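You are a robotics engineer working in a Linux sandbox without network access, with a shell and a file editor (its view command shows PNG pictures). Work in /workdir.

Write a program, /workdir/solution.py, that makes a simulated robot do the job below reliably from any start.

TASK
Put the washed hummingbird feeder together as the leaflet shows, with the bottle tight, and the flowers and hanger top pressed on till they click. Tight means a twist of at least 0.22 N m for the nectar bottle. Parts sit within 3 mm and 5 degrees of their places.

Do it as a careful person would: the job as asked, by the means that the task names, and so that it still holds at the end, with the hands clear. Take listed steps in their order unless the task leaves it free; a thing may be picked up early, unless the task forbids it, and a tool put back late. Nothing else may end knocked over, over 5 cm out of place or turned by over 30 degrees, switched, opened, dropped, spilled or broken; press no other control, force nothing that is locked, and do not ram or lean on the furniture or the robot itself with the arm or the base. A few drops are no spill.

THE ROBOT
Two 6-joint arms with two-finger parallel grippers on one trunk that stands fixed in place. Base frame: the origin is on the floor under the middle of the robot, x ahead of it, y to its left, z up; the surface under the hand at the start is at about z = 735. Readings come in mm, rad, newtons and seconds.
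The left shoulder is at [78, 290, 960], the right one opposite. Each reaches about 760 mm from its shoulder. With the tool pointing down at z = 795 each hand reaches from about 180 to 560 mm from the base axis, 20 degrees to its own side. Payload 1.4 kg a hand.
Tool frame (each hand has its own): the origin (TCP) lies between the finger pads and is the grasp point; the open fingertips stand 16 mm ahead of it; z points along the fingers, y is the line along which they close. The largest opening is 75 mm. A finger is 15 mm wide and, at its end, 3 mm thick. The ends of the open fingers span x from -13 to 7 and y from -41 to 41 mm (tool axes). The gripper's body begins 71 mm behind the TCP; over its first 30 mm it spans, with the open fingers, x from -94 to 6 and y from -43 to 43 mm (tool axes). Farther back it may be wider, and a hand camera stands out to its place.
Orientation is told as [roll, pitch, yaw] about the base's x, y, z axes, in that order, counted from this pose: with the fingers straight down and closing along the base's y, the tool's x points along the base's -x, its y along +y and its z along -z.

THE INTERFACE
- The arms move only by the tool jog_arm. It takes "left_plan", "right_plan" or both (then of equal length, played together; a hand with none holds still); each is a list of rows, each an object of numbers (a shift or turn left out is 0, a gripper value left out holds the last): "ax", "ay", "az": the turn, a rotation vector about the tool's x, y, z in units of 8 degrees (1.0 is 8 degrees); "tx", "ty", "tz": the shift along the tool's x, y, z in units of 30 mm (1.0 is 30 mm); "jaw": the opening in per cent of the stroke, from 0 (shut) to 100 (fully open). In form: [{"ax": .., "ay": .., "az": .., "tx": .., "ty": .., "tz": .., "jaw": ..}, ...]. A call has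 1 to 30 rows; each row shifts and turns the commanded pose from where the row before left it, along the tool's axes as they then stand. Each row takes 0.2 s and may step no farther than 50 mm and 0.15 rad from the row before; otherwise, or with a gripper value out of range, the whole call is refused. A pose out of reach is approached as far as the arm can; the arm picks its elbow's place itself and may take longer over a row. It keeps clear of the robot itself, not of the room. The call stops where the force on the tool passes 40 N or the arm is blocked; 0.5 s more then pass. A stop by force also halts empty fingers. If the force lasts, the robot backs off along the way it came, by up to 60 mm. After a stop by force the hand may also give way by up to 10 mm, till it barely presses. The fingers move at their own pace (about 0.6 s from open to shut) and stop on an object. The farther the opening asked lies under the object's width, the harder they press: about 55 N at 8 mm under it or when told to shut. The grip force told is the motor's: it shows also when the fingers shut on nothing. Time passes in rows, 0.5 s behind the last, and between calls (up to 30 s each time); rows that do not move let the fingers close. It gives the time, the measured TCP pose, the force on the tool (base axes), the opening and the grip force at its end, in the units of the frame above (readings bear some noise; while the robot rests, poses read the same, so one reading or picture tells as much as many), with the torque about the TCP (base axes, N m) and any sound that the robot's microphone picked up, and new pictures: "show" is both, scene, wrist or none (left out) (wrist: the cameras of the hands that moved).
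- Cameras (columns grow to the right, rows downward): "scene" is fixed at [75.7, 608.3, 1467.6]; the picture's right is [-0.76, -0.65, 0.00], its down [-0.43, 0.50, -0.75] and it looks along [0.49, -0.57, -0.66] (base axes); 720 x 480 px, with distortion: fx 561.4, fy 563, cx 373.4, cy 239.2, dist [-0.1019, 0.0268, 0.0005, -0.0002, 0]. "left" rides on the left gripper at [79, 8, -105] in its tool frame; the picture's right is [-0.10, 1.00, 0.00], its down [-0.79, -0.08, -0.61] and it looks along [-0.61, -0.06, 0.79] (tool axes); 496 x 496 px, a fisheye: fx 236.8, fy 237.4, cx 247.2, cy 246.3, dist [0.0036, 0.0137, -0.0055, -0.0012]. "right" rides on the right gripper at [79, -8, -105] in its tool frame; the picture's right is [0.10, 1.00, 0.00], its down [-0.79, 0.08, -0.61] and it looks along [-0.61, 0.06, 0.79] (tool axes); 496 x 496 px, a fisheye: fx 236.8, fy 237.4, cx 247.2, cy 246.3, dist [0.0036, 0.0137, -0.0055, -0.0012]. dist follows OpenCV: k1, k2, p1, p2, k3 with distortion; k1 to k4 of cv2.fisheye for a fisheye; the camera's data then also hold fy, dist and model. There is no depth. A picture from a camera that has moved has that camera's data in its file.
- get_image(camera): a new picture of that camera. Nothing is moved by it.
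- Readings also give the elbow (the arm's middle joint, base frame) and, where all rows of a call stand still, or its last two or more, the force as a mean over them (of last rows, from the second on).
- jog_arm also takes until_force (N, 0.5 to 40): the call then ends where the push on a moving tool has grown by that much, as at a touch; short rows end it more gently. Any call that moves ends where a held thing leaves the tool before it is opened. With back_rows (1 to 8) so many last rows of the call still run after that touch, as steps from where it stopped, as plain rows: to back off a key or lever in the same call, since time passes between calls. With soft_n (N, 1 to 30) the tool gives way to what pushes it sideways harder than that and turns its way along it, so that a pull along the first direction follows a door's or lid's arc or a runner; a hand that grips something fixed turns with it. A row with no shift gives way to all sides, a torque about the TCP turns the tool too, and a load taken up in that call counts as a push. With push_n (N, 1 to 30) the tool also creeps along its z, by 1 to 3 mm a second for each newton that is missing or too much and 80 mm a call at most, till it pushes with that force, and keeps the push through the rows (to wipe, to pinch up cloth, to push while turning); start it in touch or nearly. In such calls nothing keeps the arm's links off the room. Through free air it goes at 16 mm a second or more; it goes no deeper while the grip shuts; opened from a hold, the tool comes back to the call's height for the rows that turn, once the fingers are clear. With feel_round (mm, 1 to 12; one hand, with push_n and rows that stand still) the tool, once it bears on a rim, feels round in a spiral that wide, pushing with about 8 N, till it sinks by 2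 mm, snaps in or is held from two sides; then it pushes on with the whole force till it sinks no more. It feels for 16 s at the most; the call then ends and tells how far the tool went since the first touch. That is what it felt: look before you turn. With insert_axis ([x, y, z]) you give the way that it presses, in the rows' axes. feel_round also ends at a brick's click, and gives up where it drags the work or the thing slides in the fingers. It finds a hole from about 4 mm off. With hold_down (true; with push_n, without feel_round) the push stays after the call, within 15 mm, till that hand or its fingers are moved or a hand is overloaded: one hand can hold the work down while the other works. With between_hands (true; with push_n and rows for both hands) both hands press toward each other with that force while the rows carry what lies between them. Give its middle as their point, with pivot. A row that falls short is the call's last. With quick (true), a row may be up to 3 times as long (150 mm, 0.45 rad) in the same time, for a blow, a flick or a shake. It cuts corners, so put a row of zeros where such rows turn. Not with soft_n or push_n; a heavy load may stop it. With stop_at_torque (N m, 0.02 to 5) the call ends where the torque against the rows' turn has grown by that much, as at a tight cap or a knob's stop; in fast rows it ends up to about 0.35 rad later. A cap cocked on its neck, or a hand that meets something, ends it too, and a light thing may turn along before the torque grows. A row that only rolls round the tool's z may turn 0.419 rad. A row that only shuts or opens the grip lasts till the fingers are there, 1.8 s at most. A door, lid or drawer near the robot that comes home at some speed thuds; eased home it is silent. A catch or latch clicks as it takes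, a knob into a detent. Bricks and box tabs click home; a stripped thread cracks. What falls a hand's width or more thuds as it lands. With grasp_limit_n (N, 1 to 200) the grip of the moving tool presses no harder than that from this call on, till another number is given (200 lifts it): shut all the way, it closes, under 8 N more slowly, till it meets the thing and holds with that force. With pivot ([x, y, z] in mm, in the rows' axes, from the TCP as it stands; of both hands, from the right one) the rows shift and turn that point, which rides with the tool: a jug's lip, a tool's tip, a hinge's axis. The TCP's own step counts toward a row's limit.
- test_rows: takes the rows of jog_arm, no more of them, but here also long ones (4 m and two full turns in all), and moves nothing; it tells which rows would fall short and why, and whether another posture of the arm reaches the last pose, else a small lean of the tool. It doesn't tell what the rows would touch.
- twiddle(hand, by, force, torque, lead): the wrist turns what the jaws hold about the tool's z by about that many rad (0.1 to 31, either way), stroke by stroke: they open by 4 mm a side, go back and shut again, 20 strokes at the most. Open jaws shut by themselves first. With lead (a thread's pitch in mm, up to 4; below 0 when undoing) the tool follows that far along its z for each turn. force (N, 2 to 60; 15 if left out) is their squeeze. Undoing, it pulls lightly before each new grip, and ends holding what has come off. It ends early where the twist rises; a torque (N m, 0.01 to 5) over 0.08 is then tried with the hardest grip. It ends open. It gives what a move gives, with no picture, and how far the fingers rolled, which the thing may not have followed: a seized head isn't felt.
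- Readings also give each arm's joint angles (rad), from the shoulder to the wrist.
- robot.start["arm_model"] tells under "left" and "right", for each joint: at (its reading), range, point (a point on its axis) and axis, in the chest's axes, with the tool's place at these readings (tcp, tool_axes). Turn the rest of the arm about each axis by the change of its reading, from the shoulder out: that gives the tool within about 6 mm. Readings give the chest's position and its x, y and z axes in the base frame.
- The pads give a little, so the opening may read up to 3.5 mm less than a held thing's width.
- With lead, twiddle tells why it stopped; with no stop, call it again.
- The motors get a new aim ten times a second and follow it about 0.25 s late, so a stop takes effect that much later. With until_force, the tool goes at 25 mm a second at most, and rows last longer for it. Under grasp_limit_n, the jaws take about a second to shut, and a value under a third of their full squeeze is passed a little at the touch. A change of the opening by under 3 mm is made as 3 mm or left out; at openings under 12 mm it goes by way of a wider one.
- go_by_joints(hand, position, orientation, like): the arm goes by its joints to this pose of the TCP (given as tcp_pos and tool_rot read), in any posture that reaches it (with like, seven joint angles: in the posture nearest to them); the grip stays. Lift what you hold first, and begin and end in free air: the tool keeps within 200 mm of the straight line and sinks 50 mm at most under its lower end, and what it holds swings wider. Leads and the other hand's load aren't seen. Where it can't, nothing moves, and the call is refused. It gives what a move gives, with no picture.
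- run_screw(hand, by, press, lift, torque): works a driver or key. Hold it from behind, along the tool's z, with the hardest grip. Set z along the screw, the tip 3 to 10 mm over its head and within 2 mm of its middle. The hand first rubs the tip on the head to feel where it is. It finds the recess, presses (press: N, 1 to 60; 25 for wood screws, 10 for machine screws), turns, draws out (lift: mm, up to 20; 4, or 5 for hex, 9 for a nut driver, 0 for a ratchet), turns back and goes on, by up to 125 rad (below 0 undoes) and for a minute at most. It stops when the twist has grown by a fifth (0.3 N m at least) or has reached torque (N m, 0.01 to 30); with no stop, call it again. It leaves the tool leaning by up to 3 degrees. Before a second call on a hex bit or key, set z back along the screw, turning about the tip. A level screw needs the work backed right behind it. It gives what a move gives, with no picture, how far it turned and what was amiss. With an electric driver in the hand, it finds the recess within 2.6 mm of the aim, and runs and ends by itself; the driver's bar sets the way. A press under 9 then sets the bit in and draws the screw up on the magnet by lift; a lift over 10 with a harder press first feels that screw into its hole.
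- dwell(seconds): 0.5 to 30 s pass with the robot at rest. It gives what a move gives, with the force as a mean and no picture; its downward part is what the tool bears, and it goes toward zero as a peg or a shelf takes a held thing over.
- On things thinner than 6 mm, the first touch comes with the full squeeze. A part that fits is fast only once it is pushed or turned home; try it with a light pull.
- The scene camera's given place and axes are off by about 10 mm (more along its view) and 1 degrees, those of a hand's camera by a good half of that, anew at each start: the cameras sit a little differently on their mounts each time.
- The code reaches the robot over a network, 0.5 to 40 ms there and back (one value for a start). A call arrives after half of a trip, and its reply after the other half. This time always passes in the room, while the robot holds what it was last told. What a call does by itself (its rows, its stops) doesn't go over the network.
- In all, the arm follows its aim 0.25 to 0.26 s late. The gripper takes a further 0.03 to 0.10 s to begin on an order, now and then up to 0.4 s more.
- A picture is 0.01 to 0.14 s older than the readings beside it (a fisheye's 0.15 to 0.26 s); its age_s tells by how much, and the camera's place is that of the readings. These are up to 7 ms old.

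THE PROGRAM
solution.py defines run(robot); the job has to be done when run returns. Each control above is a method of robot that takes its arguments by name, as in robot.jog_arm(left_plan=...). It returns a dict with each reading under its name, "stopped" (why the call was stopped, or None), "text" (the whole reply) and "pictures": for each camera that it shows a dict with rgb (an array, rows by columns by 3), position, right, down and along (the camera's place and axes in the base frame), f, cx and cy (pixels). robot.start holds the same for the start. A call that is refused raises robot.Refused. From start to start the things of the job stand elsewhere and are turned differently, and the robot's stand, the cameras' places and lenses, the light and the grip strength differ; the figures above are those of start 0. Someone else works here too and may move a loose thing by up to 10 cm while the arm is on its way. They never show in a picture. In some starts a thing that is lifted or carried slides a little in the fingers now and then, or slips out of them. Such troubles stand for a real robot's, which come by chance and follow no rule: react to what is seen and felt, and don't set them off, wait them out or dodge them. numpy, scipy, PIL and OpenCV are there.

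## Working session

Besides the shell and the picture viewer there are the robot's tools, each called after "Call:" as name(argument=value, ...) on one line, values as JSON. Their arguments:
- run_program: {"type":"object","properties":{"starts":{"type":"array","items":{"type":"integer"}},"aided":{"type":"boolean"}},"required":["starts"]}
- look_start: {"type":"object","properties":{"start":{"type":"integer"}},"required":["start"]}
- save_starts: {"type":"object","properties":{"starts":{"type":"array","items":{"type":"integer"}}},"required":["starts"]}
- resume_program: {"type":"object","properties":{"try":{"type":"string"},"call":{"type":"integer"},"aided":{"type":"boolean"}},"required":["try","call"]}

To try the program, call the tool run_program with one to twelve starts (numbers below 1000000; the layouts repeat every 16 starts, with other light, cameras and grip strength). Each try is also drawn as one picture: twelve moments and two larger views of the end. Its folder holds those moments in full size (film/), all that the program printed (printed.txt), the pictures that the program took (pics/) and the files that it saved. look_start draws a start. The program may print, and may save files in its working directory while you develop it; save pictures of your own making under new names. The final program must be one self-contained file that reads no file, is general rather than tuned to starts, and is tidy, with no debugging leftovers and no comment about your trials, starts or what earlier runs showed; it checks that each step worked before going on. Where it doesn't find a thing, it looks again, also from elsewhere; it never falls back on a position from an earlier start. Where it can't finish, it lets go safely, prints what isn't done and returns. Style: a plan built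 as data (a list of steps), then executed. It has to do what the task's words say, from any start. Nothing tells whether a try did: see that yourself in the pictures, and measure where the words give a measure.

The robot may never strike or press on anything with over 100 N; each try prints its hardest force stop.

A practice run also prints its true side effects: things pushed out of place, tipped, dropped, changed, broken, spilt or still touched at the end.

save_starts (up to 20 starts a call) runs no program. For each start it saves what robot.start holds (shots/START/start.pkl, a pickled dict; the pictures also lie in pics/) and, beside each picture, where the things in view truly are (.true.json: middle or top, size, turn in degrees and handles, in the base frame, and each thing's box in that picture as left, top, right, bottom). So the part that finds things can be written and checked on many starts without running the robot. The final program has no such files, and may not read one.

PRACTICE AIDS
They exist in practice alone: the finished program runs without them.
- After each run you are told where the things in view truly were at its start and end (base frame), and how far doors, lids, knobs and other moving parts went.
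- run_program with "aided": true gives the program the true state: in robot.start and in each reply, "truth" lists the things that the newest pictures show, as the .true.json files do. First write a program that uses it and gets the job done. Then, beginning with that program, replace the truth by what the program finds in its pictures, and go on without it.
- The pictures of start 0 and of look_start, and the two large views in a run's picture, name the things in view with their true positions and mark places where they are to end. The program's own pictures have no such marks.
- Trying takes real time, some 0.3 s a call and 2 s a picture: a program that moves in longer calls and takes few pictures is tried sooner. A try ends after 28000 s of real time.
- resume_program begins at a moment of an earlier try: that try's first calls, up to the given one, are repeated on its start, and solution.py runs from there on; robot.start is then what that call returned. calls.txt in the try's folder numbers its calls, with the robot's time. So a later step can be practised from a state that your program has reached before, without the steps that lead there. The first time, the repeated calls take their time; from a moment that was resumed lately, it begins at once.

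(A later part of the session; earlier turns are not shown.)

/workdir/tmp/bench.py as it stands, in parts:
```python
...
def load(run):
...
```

```bash
cd /workdir; cat dev/src/j_hands.py; cat dev/devlog.py
```

```text
from i_look import *  # dev
# ---------------------------------------------------------------------------
# Taking, setting down and fitting
# ---------------------------------------------------------------------------

SIDESTEP = np.array([0.012, 0, 0, 0, 0.025, 0.04])  # more than the friction holds back the joints that a hop does not move


def opening(width):
    return min(width + SLACK, WIDEST)


def usable(world, arm, pose, width, ignore):
    """Whether the arm reaches the pose and the hand has room there."""
    return arm.leeway(arm.joints(pose)) > 0 and world.room(pose[None], hand_skin(round(width)), ignore)[0] > -0.5


def take(world, leg, part):
    """Picks the part up as planned, led by what the hand's camera shows on the way."""
    arm, planned = leg.arm, part.pose
    grip = inv(planned) @ leg.pick

    def pick():
        return aligned(part.kind, part.pose, planned) @ grip

    arm.jaws(opening(leg.width))
    go(world, arm, backed(leg.pick))
    see(world, arm, part)
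    log("  found", gap(leg.pick, pick()))  # dev
    if norm(gap(leg.pick, pick()) * [1, 1, 1, 50, 50, 50]) > 15 or not usable(world, arm, pick(), opening(leg.width), [part]):
        raise Mishap(f"the {part.kind} lies otherwise than it seemed to")
    log("  raw", gap(part.pose, part.seen)[:3])  # dev
    if part is not world.dish:
        part.pose = shift(np.clip(gap(part.seen, part.pose)[:3] / 2, -1.5, 1.5)) @ part.seen
    arm.glide(backed(pick(), 14), 7)
    arm.settle(backed(pick(), 14), 1.5, 3)
    arm.glide(pick(), 4)
    for _ in range(3):
        arm.settle(pick(), 1.0, 4)
        see_closely(world, arm, part)
        log("  at", gap(arm.pose, pick()))  # dev
        if norm(gap(arm.pose, pick())[:3]) < 2:
            break
    arm.in_hand = inv(arm.pose) @ part.pose
    arm.jaws(0)
    log("  width", arm.width, leg.width)  # dev
    if not -5 < arm.width - leg.width < 3:
        raise Mishap(f"the fingers missed the {part.kind}")
    arm.held = part
    lift(arm, 25)
    if part is not world.dish:
        view = arm.look()
        see_held(world, arm, view)
        sketch(view, [(part.shape, part.pose)], "held")  # dev


def lift(arm, height):
    """Raises the hand straight up, as far as it reaches."""
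    path = arm.joints(line(arm.pose, shift(Z * height) @ arm.pose, 6))
    arm.follow(path[np.cumprod(arm.leeway(path) > -0.03) > 0])


def let_go(world, arm):
    """Opens the fingers and backs off."""
    arm.held = None
    arm.jaws(opening(arm.width))
    path = arm.joints(line(arm.pose, backed(arm.pose, 35), 7))
    arm.follow(path[np.cumprod(arm.leeway(path) > -0.03) > 0])


def set_down(world, arm, pose):
    """Sets the held part down at the pose."""
    part, carried = arm.held, world.carried(arm.held)
    go(world, arm, shift(Z * 20) @ pose @ inv(arm.in_hand))
    view = arm.look()
    if part is world.dish:
        world.put(part, arm.pose @ arm.in_hand)
        see_feeder(world, view, part)
        arm.in_hand = inv(arm.pose) @ part.pose
    else:
        see_held(world, arm, view)
    take_stock(world, view, held=part)
    pose = aligned(part.kind, pose, part.pose)
    if world.room(pose[None], part_skin(part.kind), carried)[0] < -1.5 or not usable(world, arm, pose @ inv(arm.in_hand), arm.width, carried):
        raise Mishap(f"there is no room to set the {part.kind} down")
    arm.settle(shift(Z * 12) @ pose @ inv(arm.in_hand), 1.5, 3)
    arm.glide(shift(Z * -3) @ pose @ inv(arm.in_hand), 3)
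    world.put(part, pose)
    let_go(world, arm)
    see(world, arm, part)


def bear_down(arm, point, force):
    """Presses the point of the tool down, up to the force or a click."""
    clicks, step = arm.clicks, np.clip(force / 3, 2, 3)
    for _ in range(14):
        arm.command([arm.aim + arm.lead(-step * Z, point) * k / 2 for k in (1, 2)])
        log("    press", arm.force, arm.pose[:3, 3])  # dev
        if arm.clicks > clicks or arm.force[2] > force:
            break


def touch_down(arm, goal):
    """Lowers the tool over the goal until it meets something, at most down to the goal."""
    for _ in range(10):
        miss = gap(arm.pose, goal)
        arm.glide(nudge(arm.pose, np.maximum(miss, np.r_[[-np.inf] * 2, -2.5, [-np.inf] * 3]) * 0.8))
        log("    touch", gap(goal, arm.pose), arm.force)  # dev
        if arm.force[2] > 3.2 or gap(goal, arm.pose)[2] < 1:
            break


def drag(world, arm, part, pose, way):
    """Draws a part along the way, with a corner of the shut fingertips hooked into its crown."""
    pose, planned = shift(-crown(part)) @ pose, crown(part)
    arm.jaws(0)
    go(world, arm, shift(planned + 25 * Z) @ pose)
    see(world, arm, part)
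    log("  found", crown(part) - planned, gap(part.pose, part.seen)[:3])  # dev
    if norm(crown(part) - planned) > 15:
        raise Mishap(f"the {part.kind} lies otherwise than it seemed to")
    if part is not world.dish:
        part.pose = part.seen
    arm.glide(shift(crown(part) + 10 * Z) @ pose, 5)
    arm.settle(shift(crown(part) + 7 * Z) @ pose, 1.5, 3)
    see_closely(world, arm, part)
    touch_down(arm, shift(crown(part) + world.shake * world.rng.normal(size=3) * (1, 1, 0) - 9 * Z) @ pose)
    start = arm.pose
    log("  bearing", gap(shift(crown(part)) @ pose, start))  # dev
    sketch(arm.look(), [(part.shape, part.pose)], "bearing")  # dev
    for piece in np.array_split(way, len(way) // 3 + 1):
        arm.follow(arm.joints(shift(piece + Z * gap(start, arm.pose)[2]) @ start))
        log("  dragged", gap(start, arm.pose), arm.force)  # dev
        if slipped := gap(start, arm.pose)[2] < -6:
            break
    sketch(arm.look(), [(part.shape, shift(gap(start, arm.pose)[:3]) @ part.pose)], "dragged")  # dev
    arm.command(sweep(arm.aim, arm.q, 10))
    world.put(part, shift(gap(start, arm.pose)[:3] * (1, 1, 0) * (not slipped)) @ part.pose)
    lift(arm, 30)
    see(world, arm, part)
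    if norm(crown(part) - planned) < 8:
        raise Mishap(f"the {part.kind} did not come along")


def stand_off(world, arm, seat, view=None):
    """Looks at the held part and its seat together; gives the seat, turned as the part is."""
    part, view = arm.held, view or arm.look()
    part.pose = arm.pose @ arm.in_hand
    see_feeder(world, view, world.base(part.kind))
    see_held(world, arm, view)
    sketch(view, [(part.shape, part.pose), (world.base(part.kind).shape, world.base(part.kind).pose, (0, 255, 255))], "fit")  # dev
    return aligned(part.kind, world.seat(*seat), part.pose), view


def hop(arm, move, height):
    """Shifts the command by a move while lifted. Each joint comes in from the same side, and so rests as it did before."""
    start = arm.tool(arm.aim)
    goal = move @ start
    top = max(start[2, 3], goal[2, 3]) + height
    over = [shift(Z * (top - T[2, 3])) @ T for T in (start, goal)]
    up, down = arm.joints(line(start, over[0], 8)), arm.joints(line(over[1], goal, 3))
    above = arm.joints(over[1])
    arm.command(np.vstack([up, sweep(up[-1], above + SIDESTEP), above + SIDESTEP, above, above, down]))


def is_caught(world, arm, seat):
    """Whether the bottle's nut has taken the thread: a light pull then does not lift it off the post."""
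    rest, start = arm.aim, arm.tool(arm.aim)
    arm.command(arm.joints(line(start, shift(Z * 26) @ start, 5)))
    goal, _ = stand_off(world, arm, seat)
    log("  pulled", gap(goal, arm.held.pose), arm.force)  # dev
    caught = gap(goal, arm.held.pose)[2] < JOINTS["bottle"].ledge + 3
    arm.command(sweep(arm.aim, rest, 4))
    return caught


def press(arm, point, force):
    """Bears down and eases off again; tells whether there was a click."""
    rest, clicks = arm.aim, arm.clicks
    with suppress(Mishap):
        bear_down(arm, point, force)
        arm.command(sweep(arm.aim, rest))
    return arm.clicks > clicks


def lower(world, arm, seat, goal):
    """Slides the held part down its peg."""
    part = arm.held
    for _ in range(4):
        miss = gap(part.pose, goal)
        miss[2] -= 3
        miss[3:] *= norm(miss[3:]) > rad(0.7 if part.kind == "cover" else 2)
        arm.glide(nudge(part.pose, miss) @ inv(arm.in_hand), 3)
        goal, _ = stand_off(world, arm, seat)
        log("  lower", gap(goal, part.pose), arm.force)  # dev
        if gap(goal, part.pose)[2] < 2.5:
            break
    press(arm, part.middle, 2.5)


def goes_home(world, arm, seat, goal):
    """After a try at the peg: takes the held part home if it has gone on, and tells whether it has."""
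    part, joint = arm.held, JOINTS[seat[0]]
    off = gap(goal, part.pose)
    if norm(off[:2]) > 4:
        return False
    if part.kind == "bottle":
        return is_caught(world, arm, seat)
    if off[2] > joint.ledge - 3:
        return False
    if joint.clicks:
        return press(arm, part.middle, 24)
    lower(world, arm, seat, goal)
    return True


def next_spot(missed):
    """Where, from its seeming place, the peg most likely is, after tries at these spots have missed it."""
    spots = np.mgrid[-14:15, -14:15].reshape(2, -1).T * 0.25
    odds = (1 + (spots ** 2).sum(1) / 4) ** -3
    for spot in missed:
        odds *= 1 - 0.85 * np.exp(-((spots - spot) ** 2).sum(1) / 0.8)
    return spots[(np.exp(-((spots[:, None] - spots) ** 2).sum(2)) @ odds).argmax()]


def line_up(world, arm, seat, hover):
    """Brings the held part to rest so high over its seat."""
    part = arm.held
    for round_ in range(5):
        goal, _ = stand_off(world, arm, seat)
        log("  enter", round_, 0, gap(goal, part.pose), arm.force)  # dev
        if round_ == 0 and not usable(world, arm, goal @ inv(arm.in_hand), arm.width, [part]):
            raise Mishap(f"the {part.kind} cannot be fitted with this grip")
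        miss = gap(part.pose, shift(Z * hover) @ goal)
        miss[3:] *= norm(miss[3:]) > rad(0.7 if part.kind == "cover" else 2.5) or round_ == 0
        if round_ == 4 or (round_ > 0 and norm(miss * [1, 1, 0.4, 25, 25, 25]) < 1.2):
            return miss
        hop(arm, nudge(part.pose, miss) @ inv(part.pose), 12)


def fit_on(world, arm, seat, pose):
    """Puts the held part on its seat, trying spot after spot till it sinks over the peg; pose is where it was planned to sit."""
    part, ledge = arm.held, JOINTS[seat[0]].ledge
    hover, depth = ledge + 4 + 6 * (part.kind == "cover"), ledge - 10
    go(world, arm, shift(Z * (ledge + 18)) @ pose @ inv(arm.in_hand))
    miss = line_up(world, arm, seat, hover) + np.r_[0, 0, depth - hover, 0, 0, 0]
    missed, aim = [], np.zeros(2)
    for _ in range(20):
        hop(arm, nudge(part.pose, miss) @ inv(part.pose), 12 + (hover - depth) * bool(missed))
        goal, view = stand_off(world, arm, seat)
        log("  enter", 10 + len(missed), 1, gap(goal, part.pose), arm.force)  # dev
        landed = arm.aim
        if goes_home(world, arm, seat, goal):
            break
        if arm.aim is not landed:
            goal, view = stand_off(world, arm, seat)
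        # It rests on the peg, and so its distance from the camera is known.
        along, excess = sight_line(view, part)[:, 2], gap(goal, part.pose)[2] - ledge
        if abs(excess) < 7 and (abs(excess) > 1.2 or not missed):
            part.pose = shift(-excess * along / along[2]) @ part.pose
            arm.in_hand = inv(arm.pose) @ part.pose
        miss = gap(part.pose, goal)
        missed.append(-miss[:2])
        chance = (missed[-1] - aim) * 0.35 * (norm(missed[-1] - aim) < 1.8 and len(missed) > 1)  # of the miss, this much will not repeat
        aim = next_spot(missed)
        miss[:3] = *(miss[:2] + aim + chance), 0
        miss[3:] *= norm(miss[3:]) > rad(0.7 if part.kind == "cover" else 2.5)
    else:
        raise Mishap(f"the {part.kind} does not go on")
    part.pose = shift(Z * THREAD * (part.kind == "bottle")) @ aligned(part.kind, world.seat(*seat), part.pose)
    world.mounted[seat] = part
    let_go(world, arm)
    check_seat(world, arm, seat)


def check_seat(world, arm, seat):
    part, view = world.mounted[seat], arm.look()
    see_feeder(world, view, world.base(part.kind))
    follow_part(world, view, part, arm.pose)
    sketch(view, [(p.shape, p.pose) for p in world.feeder], "check")  # dev
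    miss = gap(aligned(part.kind, world.seat(*seat), part.pose), part.pose)
    log("  seated", seat, miss)  # dev
    if part.kind in ("perch", "cover") and (norm(miss[:3]) > 2.2 or norm(miss[3:]) > rad(4)):
        del world.mounted[seat]
        raise Mishap(f"the {part.kind} does not sit right")


# ---------------------------------------------------------------------------
# Screwing the bottle down
# ---------------------------------------------------------------------------

STROKE = 105  # degrees
TIGHT = 0.29  # N m as read: the twist asked for, the wrist's friction and a margin


def plan_stroke(world):
    """The arm and its grip, from the bottle's foot, for the easiest stroke."""
    foot = shift(world.mounted["bottle", 0].pose[:3, 3])
    options, poses, found = grips("bottle"), foot @ frame(about(2, rad(np.arange(0, -360, -15)))), []
    lean = np.degrees(np.arccos(-options.poses[:, 2, 2]))
    for arm in world.arms:
        cost = effort(world, arm, "bottle", poses, [world.mounted["bottle", 0]])
        cost = np.mean([np.roll(cost, -k, 0) for k in range(STROKE // 15 + 1)], axis=0) + options.costs + 0.04 * lean
        n, g = np.unravel_index(cost.argmin(), cost.shape)
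        found.append((cost[n, g], arm, inv(foot) @ poses[n] @ options.poses[g]))
    cost, arm, grip = min(found, key=lambda option: option[0])
    log("stroke", arm.name, cost, grip[:3, 3], angle(grip[:3, 2], -Z))  # dev
    if cost == np.inf:
        raise Mishap("the bottle cannot be turned where it stands")
    return arm, grip


def twist(arm, foot, grip, step, force):
    """Grips the bottle, bears down on it and turns it through a stroke; tells whether it came up tight on the way."""
    arm.settle(foot @ grip, 1.2, 4)
    arm.jaws(0)
    if not 48 < arm.width < 60:
        raise Mishap("the fingers missed the bottle")
    idle, felt = arm.aim - arm.q, [0, 0]
    for _ in range(int(np.ceil(force / 4))):
        arm.command([arm.aim + arm.lead(-Z * force / np.ceil(force / 4), foot[:3, 3])])
    calm, pressed = arm.twist(foot[:3, 3]), arm.pose
    for turned in np.arange(step, STROKE + 1, step):
        goal = foot @ turn(-Z * rad(turned)) @ inv(foot) @ pressed
        goal[2, 3] = arm.pose[2, 3] - PITCH * step / 360
        arm.glide(goal)
        felt.append(arm.twist(foot[:3, 3]) - calm / 2)
        log("    twist", turned, gap(goal, arm.pose), arm.force, arm.moment * 1000, felt[-1])  # dev
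        tight = min(felt[-3:]) > TIGHT or felt[-1] > 2 * TIGHT
        if tight:
            break
    for _ in range(2):
        arm.command(sweep(arm.aim, arm.q + idle))
    arm.jaws(WIDEST)
    return tight


def tighten(world):
    """Runs the bottle down stroke by stroke. Once the dish turns along, it bears down so that the mat holds the dish."""
    bottle = world.mounted["bottle", 0]
    arm, grip = plan_stroke(world)
    arm.jaws(WIDEST)
    go(world, arm, backed(shift(bottle.pose[:3, 3]) @ grip, 45))
    see_feeder(world, arm.look(), world.dish)
    arm.glide(shift(bottle.pose[:3, 3]) @ grip, 6)
    down = False
    for _ in range(16):
        foot, before = shift(bottle.pose[:3, 3]), world.dish.pose
        tight = twist(arm, foot, grip, *((5, 26) if down else (STROKE / 5, 3)))
        turned = heading(arm.pose @ inv(grip))
        arm.follow(arm.joints(foot @ frame(about(2, np.linspace(turned, 0, 2 + int(abs(turned) / 0.12)))) @ grip))
        view = arm.look()
        see_feeder(world, view, world.dish, spun=True)
        screen(view, world, bottle)
        fit = best_fit([view], bottle.shape, bottle.pose, spread((0.3, 0.3, 1.5), 0.3), 3)
        rise = gap(world.seat("bottle", 0), fit.pose)[2]
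        bottle.pose = shift(Z * rise) @ world.seat("bottle", 0)
        sketch(view, [(p.shape, p.pose) for p in world.feeder], "screw")  # dev
        log("  stroked", tight, rise, fit.score, gap(before, world.dish.pose))  # dev
        world.tight = tight and down and rise < 2.5
        down = down or tight or abs(heading(inv(before) @ world.dish.pose)) > rad(6) or rise < 0.5
        if world.tight or norm(gap(world.site, world.dish.pose)[:2]) > 40:
            break
    let_go(world, arm)
"""Logging for development only."""
import numpy as np, pickle, os, time
np.set_printoptions(linewidth=250,suppress=True,precision=1)
S=dict(calls=0,pics=0,t=0,verbose=False,truth={},file=None,sk=0,quiet=False)
def fmt(a):
    if isinstance(a,(float,np.floating)): return f'{a:.2f}'
    if isinstance(a,np.ndarray):
        if a.shape==(6,) : return str(np.r_[a[:3],np.degrees(a[3:])].round(1)) if abs(a[3:]).max()<3.2 and S.get('gap',True) else str(a.round(2))
        return str(a.round(1))
    return str(a)
def log(*a):
    line=f"[{S['calls']}] "+' '.join(map(fmt,a))
    if S['file'] is None:
        if not S['quiet']: print(line)
    else: S['file'].write(line+'\n'); S['file'].flush()
def extra(r): return {k:v for k,v in r.items() if not k.startswith(('left_','right_','chest','left joints','right joints')) and k not in('text','t','stopped','pictures','truth','arm_model','stops so far')}
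def trace(arm,rows,options,r):
    h=arm.name
    if S['verbose'] or r['stopped'] or extra(r):
        log(f"    t={r['t']} {h} n={len(rows)} {options} p={arm.pose[:3,3].round(1)} F={r[h+'_ft_force']} M={r[h+'_moment']} w={r[h+'_width']} stop={r['stopped']} {extra(r)}")
def keep(name,thing):
    if S['file'] is not None: pickle.dump(thing,open(name+'.pkl','wb'))
def sketch(view,items,label=''):
    if S['file'] is None: return
    import dbg, cv2
    im=dbg.draw(view,items,size=(500,500),label=f"{S['calls']} "+label,pad=40); cv2.imwrite(f"v{S['calls']:04d}_{S['sk']%10}.jpg",im); S['sk']+=1
class Spy:
    """Counts calls and notes the truth."""
    def __init__(self,robot,first=0):
        self.__dict__.update(robot=robot,start=robot.start,Refused=robot.Refused); S['file']=open('log.txt','w'); S['calls']=first
    def __getattr__(self,name):
        f=getattr(self.robot,name)
        def call(**k):
            r=f(**k); S['calls']+=1; S['t']=r.get('t')
            if r.get('pictures') and 'truth' in r: S['truth']=r['truth']
            return r
        return call
def keep_view(arm,picture,view):
    if S['file'] is not None: pickle.dump(dict(picture=picture,pose=view.pose,white=arm.white,hand=arm.pose,width=arm.width,arm=arm.name,truth=S['truth']),open(f"p{S['calls']:04d}.pkl",'wb'))
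def checkpoint(world,name):
    """Saves the world so that a run can be resumed at this call."""
    log('==== STEP',name,'t',S['t'],'cpu',round(time.process_time()),'wall',round(time.time()-S.setdefault('t0',time.time())))
    if S['file'] is None: return
    robots=[a.robot for a in world.arms]
    for a in world.arms: a.robot=None
    pickle.dump(world,open(f"w{S['calls']:04d}.pkl",'wb'))
    for a,r in zip(world.arms,robots): a.robot=r
    if S.get("stop") and S["stop"](world,name): raise Stop
def restore(robot,run,call):
    world=pickle.load(open(f'/workdir/runs/{run}/w{call:04d}.pkl','rb')); spy=Spy(robot,call)
    for a in world.arms: a.robot=spy; a.read(robot.start)
    return world
class Stop(Exception): pass
def upgrade(world):
    """old checkpoints"""
    world.surveyed=True
    for a in world.arms: a.adrift=True
    return world
```

```bash
cd /workdir; for r in runs/043_*; do echo "== $r"; grep -h "MISHAP" $r/log.txt | sed 's/^\[\([0-9]*\)\] MISHAP/\1/' | awk '{c=$1; $1=""; if($0==p){n++}else{if(p!="")print "   ",s,p,(n>1?"x"n:""); p=$0;n=1;s=c}} END{if(p!="")print "   ",s,p,(n>1?"x"n:"")}' | cut -c1-150; done; cat dev/lg.sh; cat tmp/st.py | head -40
```

```text
== runs/043_start2
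    151  the right hand's sightings of the dish do not agree x4
    606  the right arm stopped (stopped in row 4 (right hand): the held thing left the tool; the commanded pose is now the measured one) 
    731  the bottle lies otherwise than it seemed to 
    774  the right arm stopped (stopped in row 1 (right hand): the force on the tool passed its limit at 44 N (the readings are from after the stop); 
    1176  the hanger lies otherwise than it seemed to 
== runs/043_start35
    307  the feeder is not where it should be x5
== runs/043_start36
    184  the left hand's sightings of the dish do not agree x3
    561  the left arm stopped (stopped in row 4 (left hand): the held thing left the tool; the commanded pose is now the measured one) 
    818  a place is out of reach 
    823  the bottle lies otherwise than it seemed to x3
    938  the flower did not come along 
    1031  the fingers missed the flower 
    1115  the right arm stopped (stopped in row 12 (right hand): the held thing left the tool; the commanded pose is now the measured one) 
    1517  the fingers missed the hanger 
== runs/043_start37
    82  the left arm stopped (stopped in row 1 (left hand): the force on the tool passed its limit at 40 N (the readings are from after the stop); the
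    89  the perch lies otherwise than it seemed to 
    350  the fingers missed the flower 
    732  the bottle lies otherwise than it seemed to 
== runs/043_start38
    62  the perch lies otherwise than it seemed to 
    530  the fingers missed the flower 
    586  the flower lies otherwise than it seemed to 
    674  the bottle lies otherwise than it seemed to 
    703  the bottle is not where it should be 
== runs/043_start39
    568  the flower is not where it should be 
    569  there is no place for the flower x4
== runs/043_start40
    235  the perch lies otherwise than it seemed to 
    343  the left arm stopped (stopped in row 3 (left hand): the held thing left the tool; the commanded pose is now the measured one) 
    685  the flower lies otherwise than it seemed to 
== runs/043_start41
    210  the flower is gone from its place 
    425  the right arm stopped (stopped in row 1 (right hand): the force on the tool passed its limit at 40 N (the readings are from after the stop); 
    537  the flower is hidden x3
    546  the flower lies otherwise than it seemed to x2
    636  the fingers missed the flower 
== runs/043_start42
    623  the flower lies otherwise than it seemed to 
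    1131  the hanger is not where it should be 
    1132  there is no place for the hanger x4
== runs/043_start45
    627  the fingers missed the flower 
    632  the flower lies otherwise than it seemed to 
== runs/043_start46
    641  the feeder is not where it should be 
    642  there is no place for the flower x4
== runs/043_start47
    89  the dish lies otherwise than it seemed to 
    273  the flower lies otherwise than it seemed to 
    276  the flower is gone from its place x3
    601  the right arm stopped (stopped in row 3 (right hand): the held thing left the tool; the commanded pose is now the measured one) 
    607  the flower is gone from its place 
    647  the flower lies otherwise than it seemed to 
    752  the flower did not come along 
    778  the flower is gone from its place x2
    871  the right arm stopped (stopped in row 3 (right hand): the held thing left the tool; the commanded pose is now the measured one) 
    877  the flower is gone from its place 
    980  no flower is to be seen x5
#!/bin/bash
# lg.sh RUN FROM TO [pattern to drop]
awk -F'[][]' -v a=$2 -v b=$3 '$2>=a && $2<=b' /workdir/runs/$1/log.txt | grep -v "${4:-guess\|  fine}" | sed 's/  */ /g; s/\[ /[/g' | cut -c1-${5:-150}
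import sys,glob,re,numpy as np
pat=sys.argv[1]; kinds=sys.argv[2].split(',')
for f in sorted(glob.glob(f'/workdir/runs/{pat}*/log.txt')):
    L=open(f).read().split('==== STEP')
    for blk in L:
        m=re.search(r'\[(\d+)\] leg (\w+) \[(.*?)\] (\S+) (\w+) (\S+) (\S+) \[(.*?)\] (\S+) (\S+)',blk)
        if not m or m[7]=='None' or m[2] not in kinds: continue
        pecks=len(re.findall(r'enter \d\d 1',blk)); rounds=len(re.findall(r'enter \d 0',blk))
        if not rounds: continue
        F=[float(x.split()[2]) for x in re.findall(r'press \[(.*?)\]',blk)]
        mis=re.findall(r'MISHAP (.*)',blk)
        print(f.split('/')[-2][9:],m[1],m[2],m[5][0],'r',round(np.hypot(float(m[8].split()[0])-60,abs(float(m[8].split()[1]))-300*(1 if (float(m[8].split()[1])>0)==(m[5]=='left') else -1))),'lean',round(float(m[10])),'rounds',rounds,'pecks',pecks,'n',len(F),'Fmax',max(F,default=0),'blk',blk.count('blocked'),'snap',blk.count("'snap'"),[x[:30] for x in mis] or '')
```

```bash
cd /workdir; dev/lg.sh 043_start2 765 776 "guess" 260; echo; dev/lg.sh 043_start37 66 84 "guess" 260; echo; dev/lg.sh 043_start41 416 428 guess 260
```

```text
[768] follow bottle 0.60 0.61 250 [-0.6 0. -0.1 -1.4 4.1 -0.1]
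[768] at [-3.8 1.7 -9.9 0.3 0.8 0.4]
[773] follow bottle 0.53 0.61 250 [-3.9 -0.6 0.1 -1.7 7.4 0.6]
[773] at [-3.7 0.7 -11.9 1.2 1. 0.5]
[774] t=1660.0 right n=1 {} p=[310.8 -262.8 783.4] F=[-0.1, -0.7, 3.2] M=[-0.18, -0.33, -0.03] w=70.1 stop=stopped in row 1 (right hand): the force on the tool passed its limit at 44 N (the readings are from after the stop); the commanded pose is now the measu
[774] MISHAP the right arm stopped (stopped in row 1 (right hand): the force on the tool passed its limit at 44 N (the readings are from after the stop); the commanded pose is now the measured one)
[774] ==== STEP set the bottle on the post t 1660.00 cpu 396 wall 2125
[776] leg bottle [295.3 -240.6 760.3] 93.96 right 2.34 0 [471.8 -21.7 887.3] 43.96 50.34

[71] follow flower 0.45 0.45 58 [-0.4 -0.2 -0.2 -3.1 0.2 0. ]
[71] at [0.9 0.2 -6.3 -1.4 0.5 0.5]
[76] follow flower 0.44 0.49 58 [0.5 -0.1 0.2 5. 8.9 7.9]
[76] at [-0.1 0.8 -6.2 -2.2 -0.8 3.2]
[81] follow flower 0.40 0.46 57 [-1.7 -0.7 -0.6 -1.4 0.4 -3.1]
[81] at [-0.6 -1.4 -6.8 0.4 1.5 -2.6]
[82] t=214.9 left n=3 {} p=[375. 14.5 762.8] F=[0.7, 0.0, 0.0] M=[-0.03, 0.0, 0.0] w=35.9 stop=stopped in row 1 (left hand): the force on the tool passed its limit at 40 N (the readings are from after the stop); the commanded pose is now the measured one {'sto
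[82] MISHAP the left arm stopped (stopped in row 1 (left hand): the force on the tool passed its limit at 40 N (the readings are from after the stop); the commanded pose is now the measured one)
[82] ==== STEP set the dish ready t 214.90 cpu 106 wall 616
[84] leg perch [374.2 -1.8 742.8] 0.87 right 0.86 None [476.5 -280. 769.7] 4.37 5.00

[416] feeder 0.49 729 [0.1 0.2 -0.9 0.3 0.4 -0.1]
[416] fine 0.50 300 [0.3 -0.1 0.1 -0.2 -0. -0.2]
[416] follow perch 0.54 0.56 81 [-0.1 0.3 0.3 -0.5 -1. 0.3]
[416] lower [-1. 0.9 4. -0.9 -2.2 0.6] [-1. -0.5 3.5]
[418] feeder 0.53 722 [3.2 -0.2 -0.6 -0. -0. -0.3]
[418] fine 0.54 321 [0.1 -0. -0. -0. 0.1 -0.1]
[418] follow perch 0.49 0.57 83 [-0. -0.1 -0. -0.1 0.1 -0.3]
[418] lower [-1.1 1.1 4.2 0. -0.5 0.3] [-2. -0.6 5.6]
[420] feeder 0.53 722 [-0.1 -0.2 -0.6 0. -0.1 0.1]
[420] fine 0.54 321 [0.1 -0. -0.1 -0. 0.1 -0.1]
[420] follow perch 0.47 0.56 80 [-0. -0.1 0. 0.2 -0.2 -0.5]
[420] lower [-1.1 1. 4.2 0.3 -0.7 -0.2] [-2.1 0.4 7.5]
[422] feeder 0.54 720 [0. 0. -0.3 0. -0.1 0.1]
[422] fine 0.54 320 [0. -0. -0.1 -0. 0. -0.1]
[422] follow perch 0.47 0.54 80 [0. -0. -0. 0.3 -0.1 -0.1]
[422] lower [-1.1 1. 4.1 0.7 -0.8 -0.3] [-3.3 0.5 10.5]
[423] press [-3. 0.8 13.3] [370.3 38. 770.4]
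[425] t=852.9 right n=3 {} p=[371.1 37.5 765.5] F=[0.1, 0.5, 0.0] M=[0.02, 0.02, -0.03] w=29.3 stop=stopped in row 1 (right hand): the force on the tool passed its limit at 40 N (the readings are from after the stop); the commanded pose is now the measured one
[425] MISHAP the right arm stopped (stopped in row 1 (right hand): the force on the tool passed its limit at 40 N (the readings are from after the stop); the commanded pose is now the measured one)
[425] ==== STEP put the cover on the dish t 852.90 cpu 182 wall 1199
[427] leg cover [599.7 231.7 758.8] 0.45 left 1.20 0 [432.1 2.8 792.8] 25.00 24.63
```

```bash
cd /workdir; dev/lg.sh 043_start2 120 260 "guess" 200 | head -70; python tmp/st.py 043 flower,hanger
```

```text
[120] sighting 0.64 722 [0.8 -0.2 0.8 -0.4 0.3 0.1] 297
[123] sighting 0.60 717 [2.4 2.6 0.4 0. -0.2 0.2] 302
[125] sighting 0.61 776 [0.5 0. -0.8 0.1 -0.1 0. ] 327
[127] sighting 0.70 645 [-1.9 -1.5 1.8 -0.3 0.3 -0.2] 218
[129] sighting 0.73 648 [-0. -1.1 2.3 0.1 0.4 -0.2] 240
[132] sighting 0.73 626 [0.1 -0.7 1.9 -0.2 0.4 0. ] 235
[132] flaws left 8 1.82 [0.7 0.8 0.8 0.5 0.7 0.5] [-0.4 -0.6 0.7 0.7 -1.1 2.9] [6.8 -18.6 1.6] [-0. -0.5 0. 0. 0. -0.1]
[132] ==== STEP tune the arms to the work t 315.40 cpu 124 wall 709
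[136] sighting 0.70 744 [0. 2.6 0.7 0.1 -0.2 0.2] 287
[138] sighting 0.61 707 [-1. -1.1 -1. 0.1 -0.1 0. ] 333
[140] sighting 0.65 730 [0.7 1.8 -1.3 -0.1 -0.2 0. ] 294
[142] sighting 0.70 748 [0.6 -0.9 0.9 -0.3 -0.1 0. ] 298
[145] sighting 0.64 695 [-0.3 1.5 0.8 0.3 0.5 0. ] 293
[147] sighting 0.59 734 [0.5 -0.1 -0.6 0.2 -0. -0.1] 325
[149] sighting 0.74 650 [3.2 2.8 2.8 0. 0.3 0.1] 258
[151] sighting 0.75 616 [9.1 2.3 2.9 0.5 -0.1 -0.1] 259
[151] flaws right 8 7.31 [1.9 0.9 0.8 0.6 0.4 0.2] [-0.5 -0.1 -0.8 -4. -1.1 -2.2] [-22.2 -16.8 2.7] [0.6 2.8 0. 0. 0. 0.2]
[151] MISHAP the right hand's sightings of the dish do not agree
[151] ==== STEP tune the arms to the work t 374.20 cpu 134 wall 760
[154] sighting 0.66 693 [0.7 5.1 1.7 0.3 -0.2 0.4] 256
[156] sighting 0.62 743 [-1.1 -1.5 -0.6 0.3 0. 0. ] 321
[158] sighting 0.61 720 [0.2 0. -0.4 -0. 0. -0.2] 337
[161] sighting 0.63 790 [0.1 -1.5 -1.2 -0. -0.4 -0.3] 354
[163] sighting 0.74 721 [-0.9 0.4 -1.2 0. 0. 0. ] 217
[165] sighting 0.76 593 [-1.6 0.3 0.8 0.4 0. 0.1] 242
[167] sighting 0.75 660 [-8.4 -3.1 -8.3 -0.9 2.1 0.2] 247
[169] sighting 0.73 654 [2.5 1.5 1.8 0.3 0.3 0.1] 202
[169] flaws right 8 8.28 [1.8 0.8 2.1 0.9 1.7 0.3] [-0.5 -0.5 0.3 -4.7 -1.1 -2.1] [-19.8 -15.8 4.4] [-1.1 2. 0. 0. 0. 0.3]
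[169] MISHAP the right hand's sightings of the dish do not agree
[169] ==== STEP tune the arms to the work t 424.40 cpu 144 wall 808
[172] sighting 0.72 726 [1.2 0.9 1. 0.1 -0.1 0.1] 257
[174] sighting 0.79 693 [-0.7 2.9 2.2 -0.4 0.3 0.1] 294
[176] sighting 0.77 638 [0. 0.2 0.6 0.4 0.4 0. ] 234
[179] sighting 0.74 621 [8.3 2.7 2.7 -0.1 0.3 -0. ] 270
[181] sighting 0.61 721 [0.9 -1.8 -3.1 0. -0.4 0.1] 327
[183] sighting 0.66 751 [-1.8 1.7 0.6 0.2 -0.1 0.2] 307
[185] sighting 0.68 732 [-0.8 2.3 0.6 0.4 0.1 -0. ] 293
[188] sighting 0.60 736 [2.1 -0.8 -1.2 -0.1 -0.6 -0. ] 333
[188] flaws right 8 7.48 [1.9 0.8 0.9 0.5 0.6 0.2] [-0.5 -0.2 -0.5 -4.3 -1.1 -2.2] [-21.6 -16.3 2.3] [0.7 2.5 0. 0. 0. 0.2]
[188] MISHAP the right hand's sightings of the dish do not agree
[188] ==== STEP tune the arms to the work t 487.10 cpu 154 wall 858
[191] sighting 0.70 748 [-1.1 3.6 1.1 0.1 0.1 0.4] 235
[193] sighting 0.75 624 [1.3 -0.2 2.4 -0.1 0.1 -0.1] 296
[195] sighting 0.73 758 [12.4 1.2 2.1 0.3 -0. -0.1] 237
[197] sighting 0.71 752 [-0.4 1.9 1.9 0.3 -0.2 0.2] 338
[199] sighting 0.65 748 [1.6 0.2 -0.9 0.1 -0. -0.2] 319
[201] sighting 0.77 752 [-0.6 1. 1.5 0.6 -0.2 -0.2] 329
[204] sighting 0.69 721 [2.3 -3.7 0.1 -0.2 -0.1 -0.5] 264
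[206] sighting 0.70 768 [2.1 -3.2 -2.9 -0.2 -0.5 -0.3] 342
[206] flaws right 8 10.31 [2.6 0.9 0.9 0.6 0.4 0.4] [-0.3 0. -0.5 -4.2 -1. -2.1] [-21.4 -17.3 3. ] [0.3 2.6 0. 0. 0. 0.2]
[206] MISHAP the right hand's sightings of the dish do not agree
[206] ==== STEP tune the arms to the work t 540.40 cpu 165 wall 907
[209] sighting 0.73 717 [0.3 3.2 1. 0.1 -0.1 0.3] 242
[211] sighting 0.73 731 [0.1 -0.7 0.5 0.2 -0. -0.2] 249
[213] sighting 0.61 727 [-0.3 1.4 -0.8 -0. 0.1 0. ] 347
[215] sighting 0.75 739 [-0.6 0.8 2.8 0.1 0.2 0.1] 278
[218] sighting 0.63 748 [2.1 -0.6 -1.7 0.1 -0.6 0.2] 340
[220] sighting 0.72 763 [0.7 -1.2 -2.3 -0.1 -0.4 -0.3] 317
[222] sighting 0.76 707 [-1. 0.9 0.5 0.1 -0. 0.2] 240
[224] sighting 0.74 714 [4.8 5. 2.7 0.3 0. 0.2] 254
[224] flaws right 8 3.55 [0.9 1. 0.9 0.5 0.4 0.3] [-0.4 -0.3 -0.5 -4. -1.1 -2.1] [-20.3 -16.7 2.4] [0.6 2.4 0. 0. 0. 0.3]
[224] ==== STEP put the six perches on their pegs t 592.90 cpu 177 wall 961
[224] leg perch [482.9 144.7 754.9] 1.13 left 1.05 1 [407.8 -54.8 771.1] 1.13 0.00
[228] seen perch [481. 142.9 756. ] 0.78 0.41 was -inf
[228] seen bottle [699.8 144.9 788.3] 72.34 -0.26 was 0.13
[228] found [-1.7 -0.7 0.1 -1.6 0.1 -0.2]
[228] raw [-0.2 -0.8 1.3]
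[234] follow perch 0.58 0.59 175 [0.4 0.9 0.7 0.1 -0.6 0.1]
[234] at [-0.1 1. 1.5 0.1 -0.6 -0.1]
[235] width 15.00 15.90
2 517 flower r r 458 lean 1 rounds 4 pecks 2 n 4 Fmax 15.6 blk 0 snap 1 
2 550 flower r r 475 lean 10 rounds 2 pecks 2 n 4 Fmax 13.9 blk 0 snap 1 
2 606 flower r r 486 lean 5 rounds 3 pecks 1 n 4 Fmax 15.8 blk 0 snap 1 
2 636 flower r r 521 lean 19 rounds 5 pecks 1 n 5 Fmax 17.8 blk 0 snap 1 
2 671 flower r r 528 lean 25 rounds 2 pecks 2 n 5 Fmax 16.8 blk 0 snap 1 
2 699 flower r r 546 lean 25 rounds 3 pecks 2 n 5 Fmax 17.7 blk 0 snap 1 
2 1176 hanger r r 478 lean 25 rounds 5 pecks 2 n 4 Fmax 10.2 blk 0 snap 1 
36 602 flower r r 460 lean 0 rounds 2 pecks 2 n 5 Fmax 15.5 blk 0 snap 1 
36 636 flower r r 487 lean 0 rounds 3 pecks 1 n 4 Fmax 13.5 blk 0 snap 1 
36 667 flower r r 488 lean 1 rounds 3 pecks 1 n 4 Fmax 11.8 blk 0 snap 1 
36 698 flower r r 535 lean 4 rounds 3 pecks 6 n 5 Fmax 13.5 blk 0 snap 1 
36 739 flower r r 531 lean 15 rounds 3 pecks 4 n 5 Fmax 15.3 blk 0 snap 1 
36 1054 flower r r 551 lean 45 rounds 3 pecks 1 n 4 Fmax 11.8 blk 2 snap 1 
37 508 flower r r 475 lean 0 rounds 4 pecks 1 n 4 Fmax 14.4 blk 0 snap 1 
37 538 flower r r 500 lean 15 rounds 3 pecks 2 n 5 Fmax 16.3 blk 0 snap 1 
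37 566 flower r r 497 lean 1 rounds 3 pecks 1 n 4 Fmax 12.1 blk 0 snap 1 
37 592 flower r r 539 lean 20 rounds 5 pecks 2 n 6 Fmax 19.2 blk 0 snap 1 
37 628 flower r r 544 lean 25 rounds 5 pecks 2 n 6 Fmax 18.7 blk 0 snap 1 
37 662 flower r r 562 lean 25 rounds 5 pecks 3 n 5 Fmax 16.1 blk 0 snap 1 
37 1128 hanger r r 505 lean 45 rounds 4 pecks 13 n 29 Fmax 17.3 blk 12 snap 1 
38 400 flower r r 504 lean 0 rounds 3 pecks 2 n 4 Fmax 13.4 blk 0 snap 1 
38 431 flower r r 526 lean 0 rounds 4 pecks 1 n 5 Fmax 16.7 blk 0 snap 1 
38 487 flower r r 532 lean 15 rounds 3 pecks 1 n 4 Fmax 13.2 blk 0 snap 1 
38 532 flower r r 569 lean 20 rounds 3 pecks 2 n 4 Fmax 14.7 blk 0 snap 1 
38 586 flower l r 503 lean 25 rounds 3 pecks 1 n 4 Fmax 11.1 blk 0 snap 1 
38 613 flower r r 592 lean 25 rounds 5 pecks 1 n 5 Fmax 16.6 blk 0 snap 1 
38 1114 hanger r r 531 lean 40 rounds 3 pecks 1 n 6 Fmax 18.5 blk 2 snap 1 
39 385 flower r r 440 lean 0 rounds 2 pecks 1 n 4 Fmax 11.8 blk 0 snap 1 
39 413 flower r r 461 lean 0 rounds 4 pecks 1 n 5 Fmax 15.1 blk 0 snap 1 
39 441 flower r r 473 lean 0 rounds 3 pecks 2 n 4 Fmax 11.4 blk 0 snap 1 
39 468 flower r r 527 lean 35 rounds 2 pecks 1 n 5 Fmax 16.5 blk 0 snap 1 
39 504 flower r r 511 lean 40 rounds 3 pecks 13 n 4 Fmax 12.3 blk 2 snap 0 ['the flower is not where it sho']
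40 494 flower r r 501 lean 1 rounds 5 pecks 3 n 4 Fmax 15.2 blk 0 snap 1 
40 534 flower r r 484 lean 1 rounds 4 pecks 4 n 5 Fmax 16.6 blk 0 snap 1 
40 572 flower r r 518 lean 1 rounds 4 pecks 2 n 5 Fmax 14.4 blk 0 snap 1 
40 606 flower r r 542 lean 19 rounds 4 pecks 3 n 5 Fmax 15.2 blk 0 snap 1 
40 643 flower r r 555 lean 40 rounds 5 pecks 3 n 4 Fmax 10.9 blk 2 snap 1 
40 685 flower r r 574 lean 25 rounds 2 pecks 2 n 5 Fmax 12.8 blk 0 snap 1 
40 1060 hanger r r 512 lean 25 rounds 3 pecks 3 n 7 Fmax 17.2 blk 0 snap 1 
41 466 flower r r 433 lean 0 rounds 3 pecks 2 n 5 Fmax 15.1 blk 0 snap 1 
41 500 flower r r 452 lean 0 rounds 4 pecks 4 n 5 Fmax 17.3 blk 0 snap 1 
41 546 flower r r 466 lean 5 rounds 5 pecks 3 n 5 Fmax 15.4 blk 0 snap 1 
41 587 flower r r 496 lean 15 rounds 5 pecks 1 n 5 Fmax 16.2 blk 0 snap 1 
41 661 flower l r 447 lean 35 rounds 4 pecks 3 n 7 Fmax 20.1 blk 0 snap 1 
41 754 flower r r 522 lean 35 rounds 3 pecks 2 n 4 Fmax 14.1 blk 2 snap 1 
41 1200 hanger r r 472 lean 40 rounds 5 pecks 5 n 6 Fmax 16.7 blk 2 snap 1 
42 467 flower l r 445 lean 0 rounds 5 pecks 1 n 5 Fmax 14.4 blk 0 snap 1 
42 498 flower l r 473 lean 0 rounds 3 pecks 1 n 5 Fmax 16.4 blk 0 snap 1 
42 529 flower r r 506 lean 1 rounds 3 pecks 3 n 5 Fmax 15.7 blk 0 snap 1 
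42 562 flower r r 549 lean 20 rounds 3 pecks 2 n 5 Fmax 12.4 blk 0 snap 1 
42 623 flower l r 467 lean 15 rounds 2 pecks 5 n 11 Fmax 24.1 blk 0 snap 1 
42 667 flower r r 574 lean 30 rounds 4 pecks 2 n 5 Fmax 15.2 blk 0 snap 1 
42 1092 hanger r r 516 lean 40 rounds 3 pecks 3 n 10 Fmax 16.2 blk 4 snap 0 ['the hanger is not where it sho']
45 485 flower l r 429 lean 0 rounds 2 pecks 1 n 4 Fmax 12.5 blk 0 snap 1 
45 511 flower r r 459 lean 0 rounds 3 pecks 1 n 5 Fmax 15.9 blk 0 snap 1 
45 538 flower r r 477 lean 1 rounds 4 pecks 1 n 5 Fmax 17.5 blk 0 snap 1 
45 572 flower r r 519 lean 20 rounds 3 pecks 1 n 5 Fmax 14.6 blk 0 snap 1 
45 649 flower l r 452 lean 15 rounds 3 pecks 7 n 4 Fmax 13.3 blk 0 snap 1 
45 759 flower l r 500 lean 16 rounds 4 pecks 1 n 5 Fmax 17.3 blk 0 snap 1 
45 1138 hanger r r 473 lean 20 rounds 3 pecks 1 n 8 Fmax 20.8 blk 0 snap 1 
46 484 flower r r 502 lean 15 rounds 3 pecks 1 n 4 Fmax 13.9 blk 0 snap 1 
46 513 flower r r 477 lean 0 rounds 3 pecks 1 n 5 Fmax 15.1 blk 0 snap 1 
46 544 flower r r 507 lean 1 rounds 3 pecks 2 n 5 Fmax 15.8 blk 0 snap 1 
46 574 flower r r 545 lean 20 rounds 4 pecks 2 n 6 Fmax 16.6 blk 0 snap 1 
46 612 flower r r 546 lean 45 rounds 3 pecks 2 n 3 Fmax 8.0 blk 2 snap 0 ['the feeder is not where it sho']
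47 459 flower r r 472 lean 4 rounds 3 pecks 1 n 5 Fmax 16.2 blk 0 snap 1 
47 488 flower l r 476 lean 0 rounds 3 pecks 3 n 5 Fmax 14.4 blk 0 snap 1 
47 552 flower r r 495 lean 1 rounds 5 pecks 1 n 5 Fmax 16.9 blk 0 snap 1 
47 647 flower l r 494 lean 35 rounds 4 pecks 1 n 5 Fmax 15.2 blk 0 snap 1 
47 905 flower r r 560 lean 25 rounds 4 pecks 2 n 5 Fmax 16.1 blk 0 snap 1 
```

```bash
cd /workdir; ls runs/043_start2 | grep -v '^[pvw][0-9]' ; python - <<'E'
import pickle,glob
d=pickle.load(open(sorted(glob.glob('runs/043_start2/p*.pkl'))[-1],'rb'))
for t in (d['truth'] if isinstance(d['truth'],list) else d['truth'].items()): print(str(t)[:420])
E
cat tmp/ins.py | head -40; du -sh runs; df -h /workdir | tail -1
```

```text
calls.txt
film
film.png
log.txt
pics
printed.txt
prof.out
solution.py
{'name': 'nectar dish', 'centre': [464.0, -16.0, 773.0], 'size': [180.0, 164.0, 53.0], 'yaw': -56.0, 'tilt': 0, 'foot_top_z': [747.0, 800.0]}
{'name': 'feeder cover', 'centre': [464.0, -16.0, 777.0], 'size': [138.0, 159.0, 22.0], 'yaw': -176.0, 'tilt': 0, 'foot_top_z': [766.0, 788.0]}
{'name': 'perch', 'centre': [424.0, -99.0, 758.0], 'size': [40.0, 38.0, 15.0], 'yaw': -117.0, 'tilt': 0, 'foot_top_z': [751.0, 766.0]}
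{'name': 'perch', 'centre': [413.0, 60.0, 758.0], 'size': [40.0, 38.0, 15.0], 'yaw': 124.0, 'tilt': 2, 'foot_top_z': [750.0, 767.0]}
{'name': 'perch', 'centre': [505.0, 67.0, 758.0], 'size': [40.0, 38.0, 15.0], 'yaw': 64.0, 'tilt': 0, 'foot_top_z': [751.0, 766.0]}
{'name': 'perch', 'centre': [372.0, -23.0, 758.0], 'size': [40.0, 38.0, 15.0], 'yaw': -176.0, 'tilt': 0, 'foot_top_z': [751.0, 766.0]}
{'name': 'perch', 'centre': [516.0, -93.0, 758.0], 'size': [40.0, 38.0, 15.0], 'yaw': -56.0, 'tilt': 0, 'foot_top_z': [751.0, 766.0]}
{'name': 'perch', 'centre': [556.0, -10.0, 758.0], 'size': [40.0, 38.0, 15.0], 'yaw': 4.0, 'tilt': 0, 'foot_top_z': [751.0, 766.0]}
{'name': 'feeding flower', 'centre': [438.0, 23.0, 784.0], 'size': [28.0, 29.0, 16.0], 'yaw': 12.0, 'tilt': 0, 'foot_top_z': [776.0, 793.0]}
{'name': 'feeding flower', 'centre': [417.0, -19.0, 784.0], 'size': [28.0, 29.0, 16.0], 'yaw': 130.0, 'tilt': 0, 'foot_top_z': [776.0, 793.0]}
{'name': 'feeding flower', 'centre': [491.0, -55.0, 784.0], 'size': [28.0, 29.0, 16.0], 'yaw': 13.0, 'tilt': 0, 'foot_top_z': [776.0, 793.0]}
{'name': 'feeding flower', 'centre': [511.0, -13.0, 784.0], 'size': [28.0, 29.0, 16.0], 'yaw': -132.0, 'tilt': 0, 'foot_top_z': [776.0, 793.0]}
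{'name': 'feeding flower', 'centre': [444.0, -58.0, 784.0], 'size': [28.0, 29.0, 16.0], 'yaw': 0.0, 'tilt': 0, 'foot_top_z': [776.0, 793.0]}
{'name': 'feeding flower', 'centre': [485.0, 26.0, 784.0], 'size': [28.0, 29.0, 16.0], 'yaw': 21.0, 'tilt': 0, 'foot_top_z': [776.0, 793.0]}
{'name': 'nectar bottle', 'centre': [464.0, -16.0, 855.0], 'size': [54.0, 54.0, 134.0], 'yaw': 145.0, 'tilt': 0, 'foot_top_z': [788.0, 922.0]}
{'name': 'hanger top', 'centre': [464.0, -16.0, 932.0], 'size': [54.0, 54.0, 43.0], 'yaw': -82.0, 'tilt': 0, 'foot_top_z': [910.0, 953.0]}
import pickle,numpy as np,re,sys,glob
np.set_printoptions(precision=1,suppress=True,linewidth=200)
def R(a): a=np.radians(a); return np.array([[np.cos(a),-np.sin(a)],[np.sin(a),np.cos(a)]])
for run in sys.argv[1:]:
    kind=None; eps=[]
    for l in open(f'runs/{run}/log.txt'):
        c=int(l[1:l.index(']')]) if l.startswith('[') else 0
        m=re.search(r'leg (\w+)',l)
        if m: kind=m.group(1)
        m=re.search(r'enter (\d+) (\d) \[([^\]]*)\] \[([^\]]*)\]',l)
        if m and kind in('flower','perch'):
            if m.group(1)=='0': eps.append((kind,c,[]))
            g=np.array(m.group(3).split(),float); F=np.array(m.group(4).split(),float)
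            d=pickle.load(open(f'runs/{run}/p{c:04d}.pkl','rb')); tr=d['truth']; hand=d['hand'][:3,3]
            base=[t for t in tr if ('cover' if kind=='flower' else 'dish') in t['name']]
            if not base: continue
            base=base[0]
            p=min([t for t in tr if kind in t['name']],key=lambda t:np.linalg.norm(np.subtract(t['centre'],hand)*[1,1,3]))
            off=0.6 if kind=='flower' else 12.3
            pc=np.array(p['centre'][:2])-R(p['yaw'])@[off,0]
            pegs=np.array(base['centre'][:2])+np.array([R(base['yaw']+60*k+(0 if kind=='flower' else 0))@[47 if kind=='flower' else 80,0] for k in range(6)])
            e=pc-pegs; e=e[np.argmin(np.linalg.norm(e,axis=1))]
            h=p['foot_top_z'][0]-base['foot_top_z'][0]-(10.1 if kind=='flower' else 3.1)
            s=d['pose'][:3,3]-np.r_[pc,p['centre'][2]]; s=-(d['pose'][:3,3]-hand); u=s[:2]/np.linalg.norm(s[:2]); B=np.array([u,[-u[1],u[0]]])
            eps[-1][2].append(np.r_[int(m.group(2)),B@g[:2],g[2],B@e,h,F[2],d['arm']=='left',np.degrees(np.arctan2(np.linalg.norm(s[:2]),-s[2]))])
    for kind,c,r in eps:
        if not r: continue
        r=np.array(r); t=r[r[:,0]==1]; n=r[(r[:,0]==0)]
        f=lambda a:(a[:,1:4]-a[:,4:7]).mean(0) if len(a) else None
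        print(run[-1],kind,c,'L' if r[0,8] else 'R','sight',round(r[0,9]),'n',len(n),len(t),'bel-true hover',f(n),'try',f(t),'last bel',r[-1,1:4],'true',r[-1,4:7],'F',r[-1,7])
6.2G	runs
/dev/vda        252G  7.9G   74G  10% /
```

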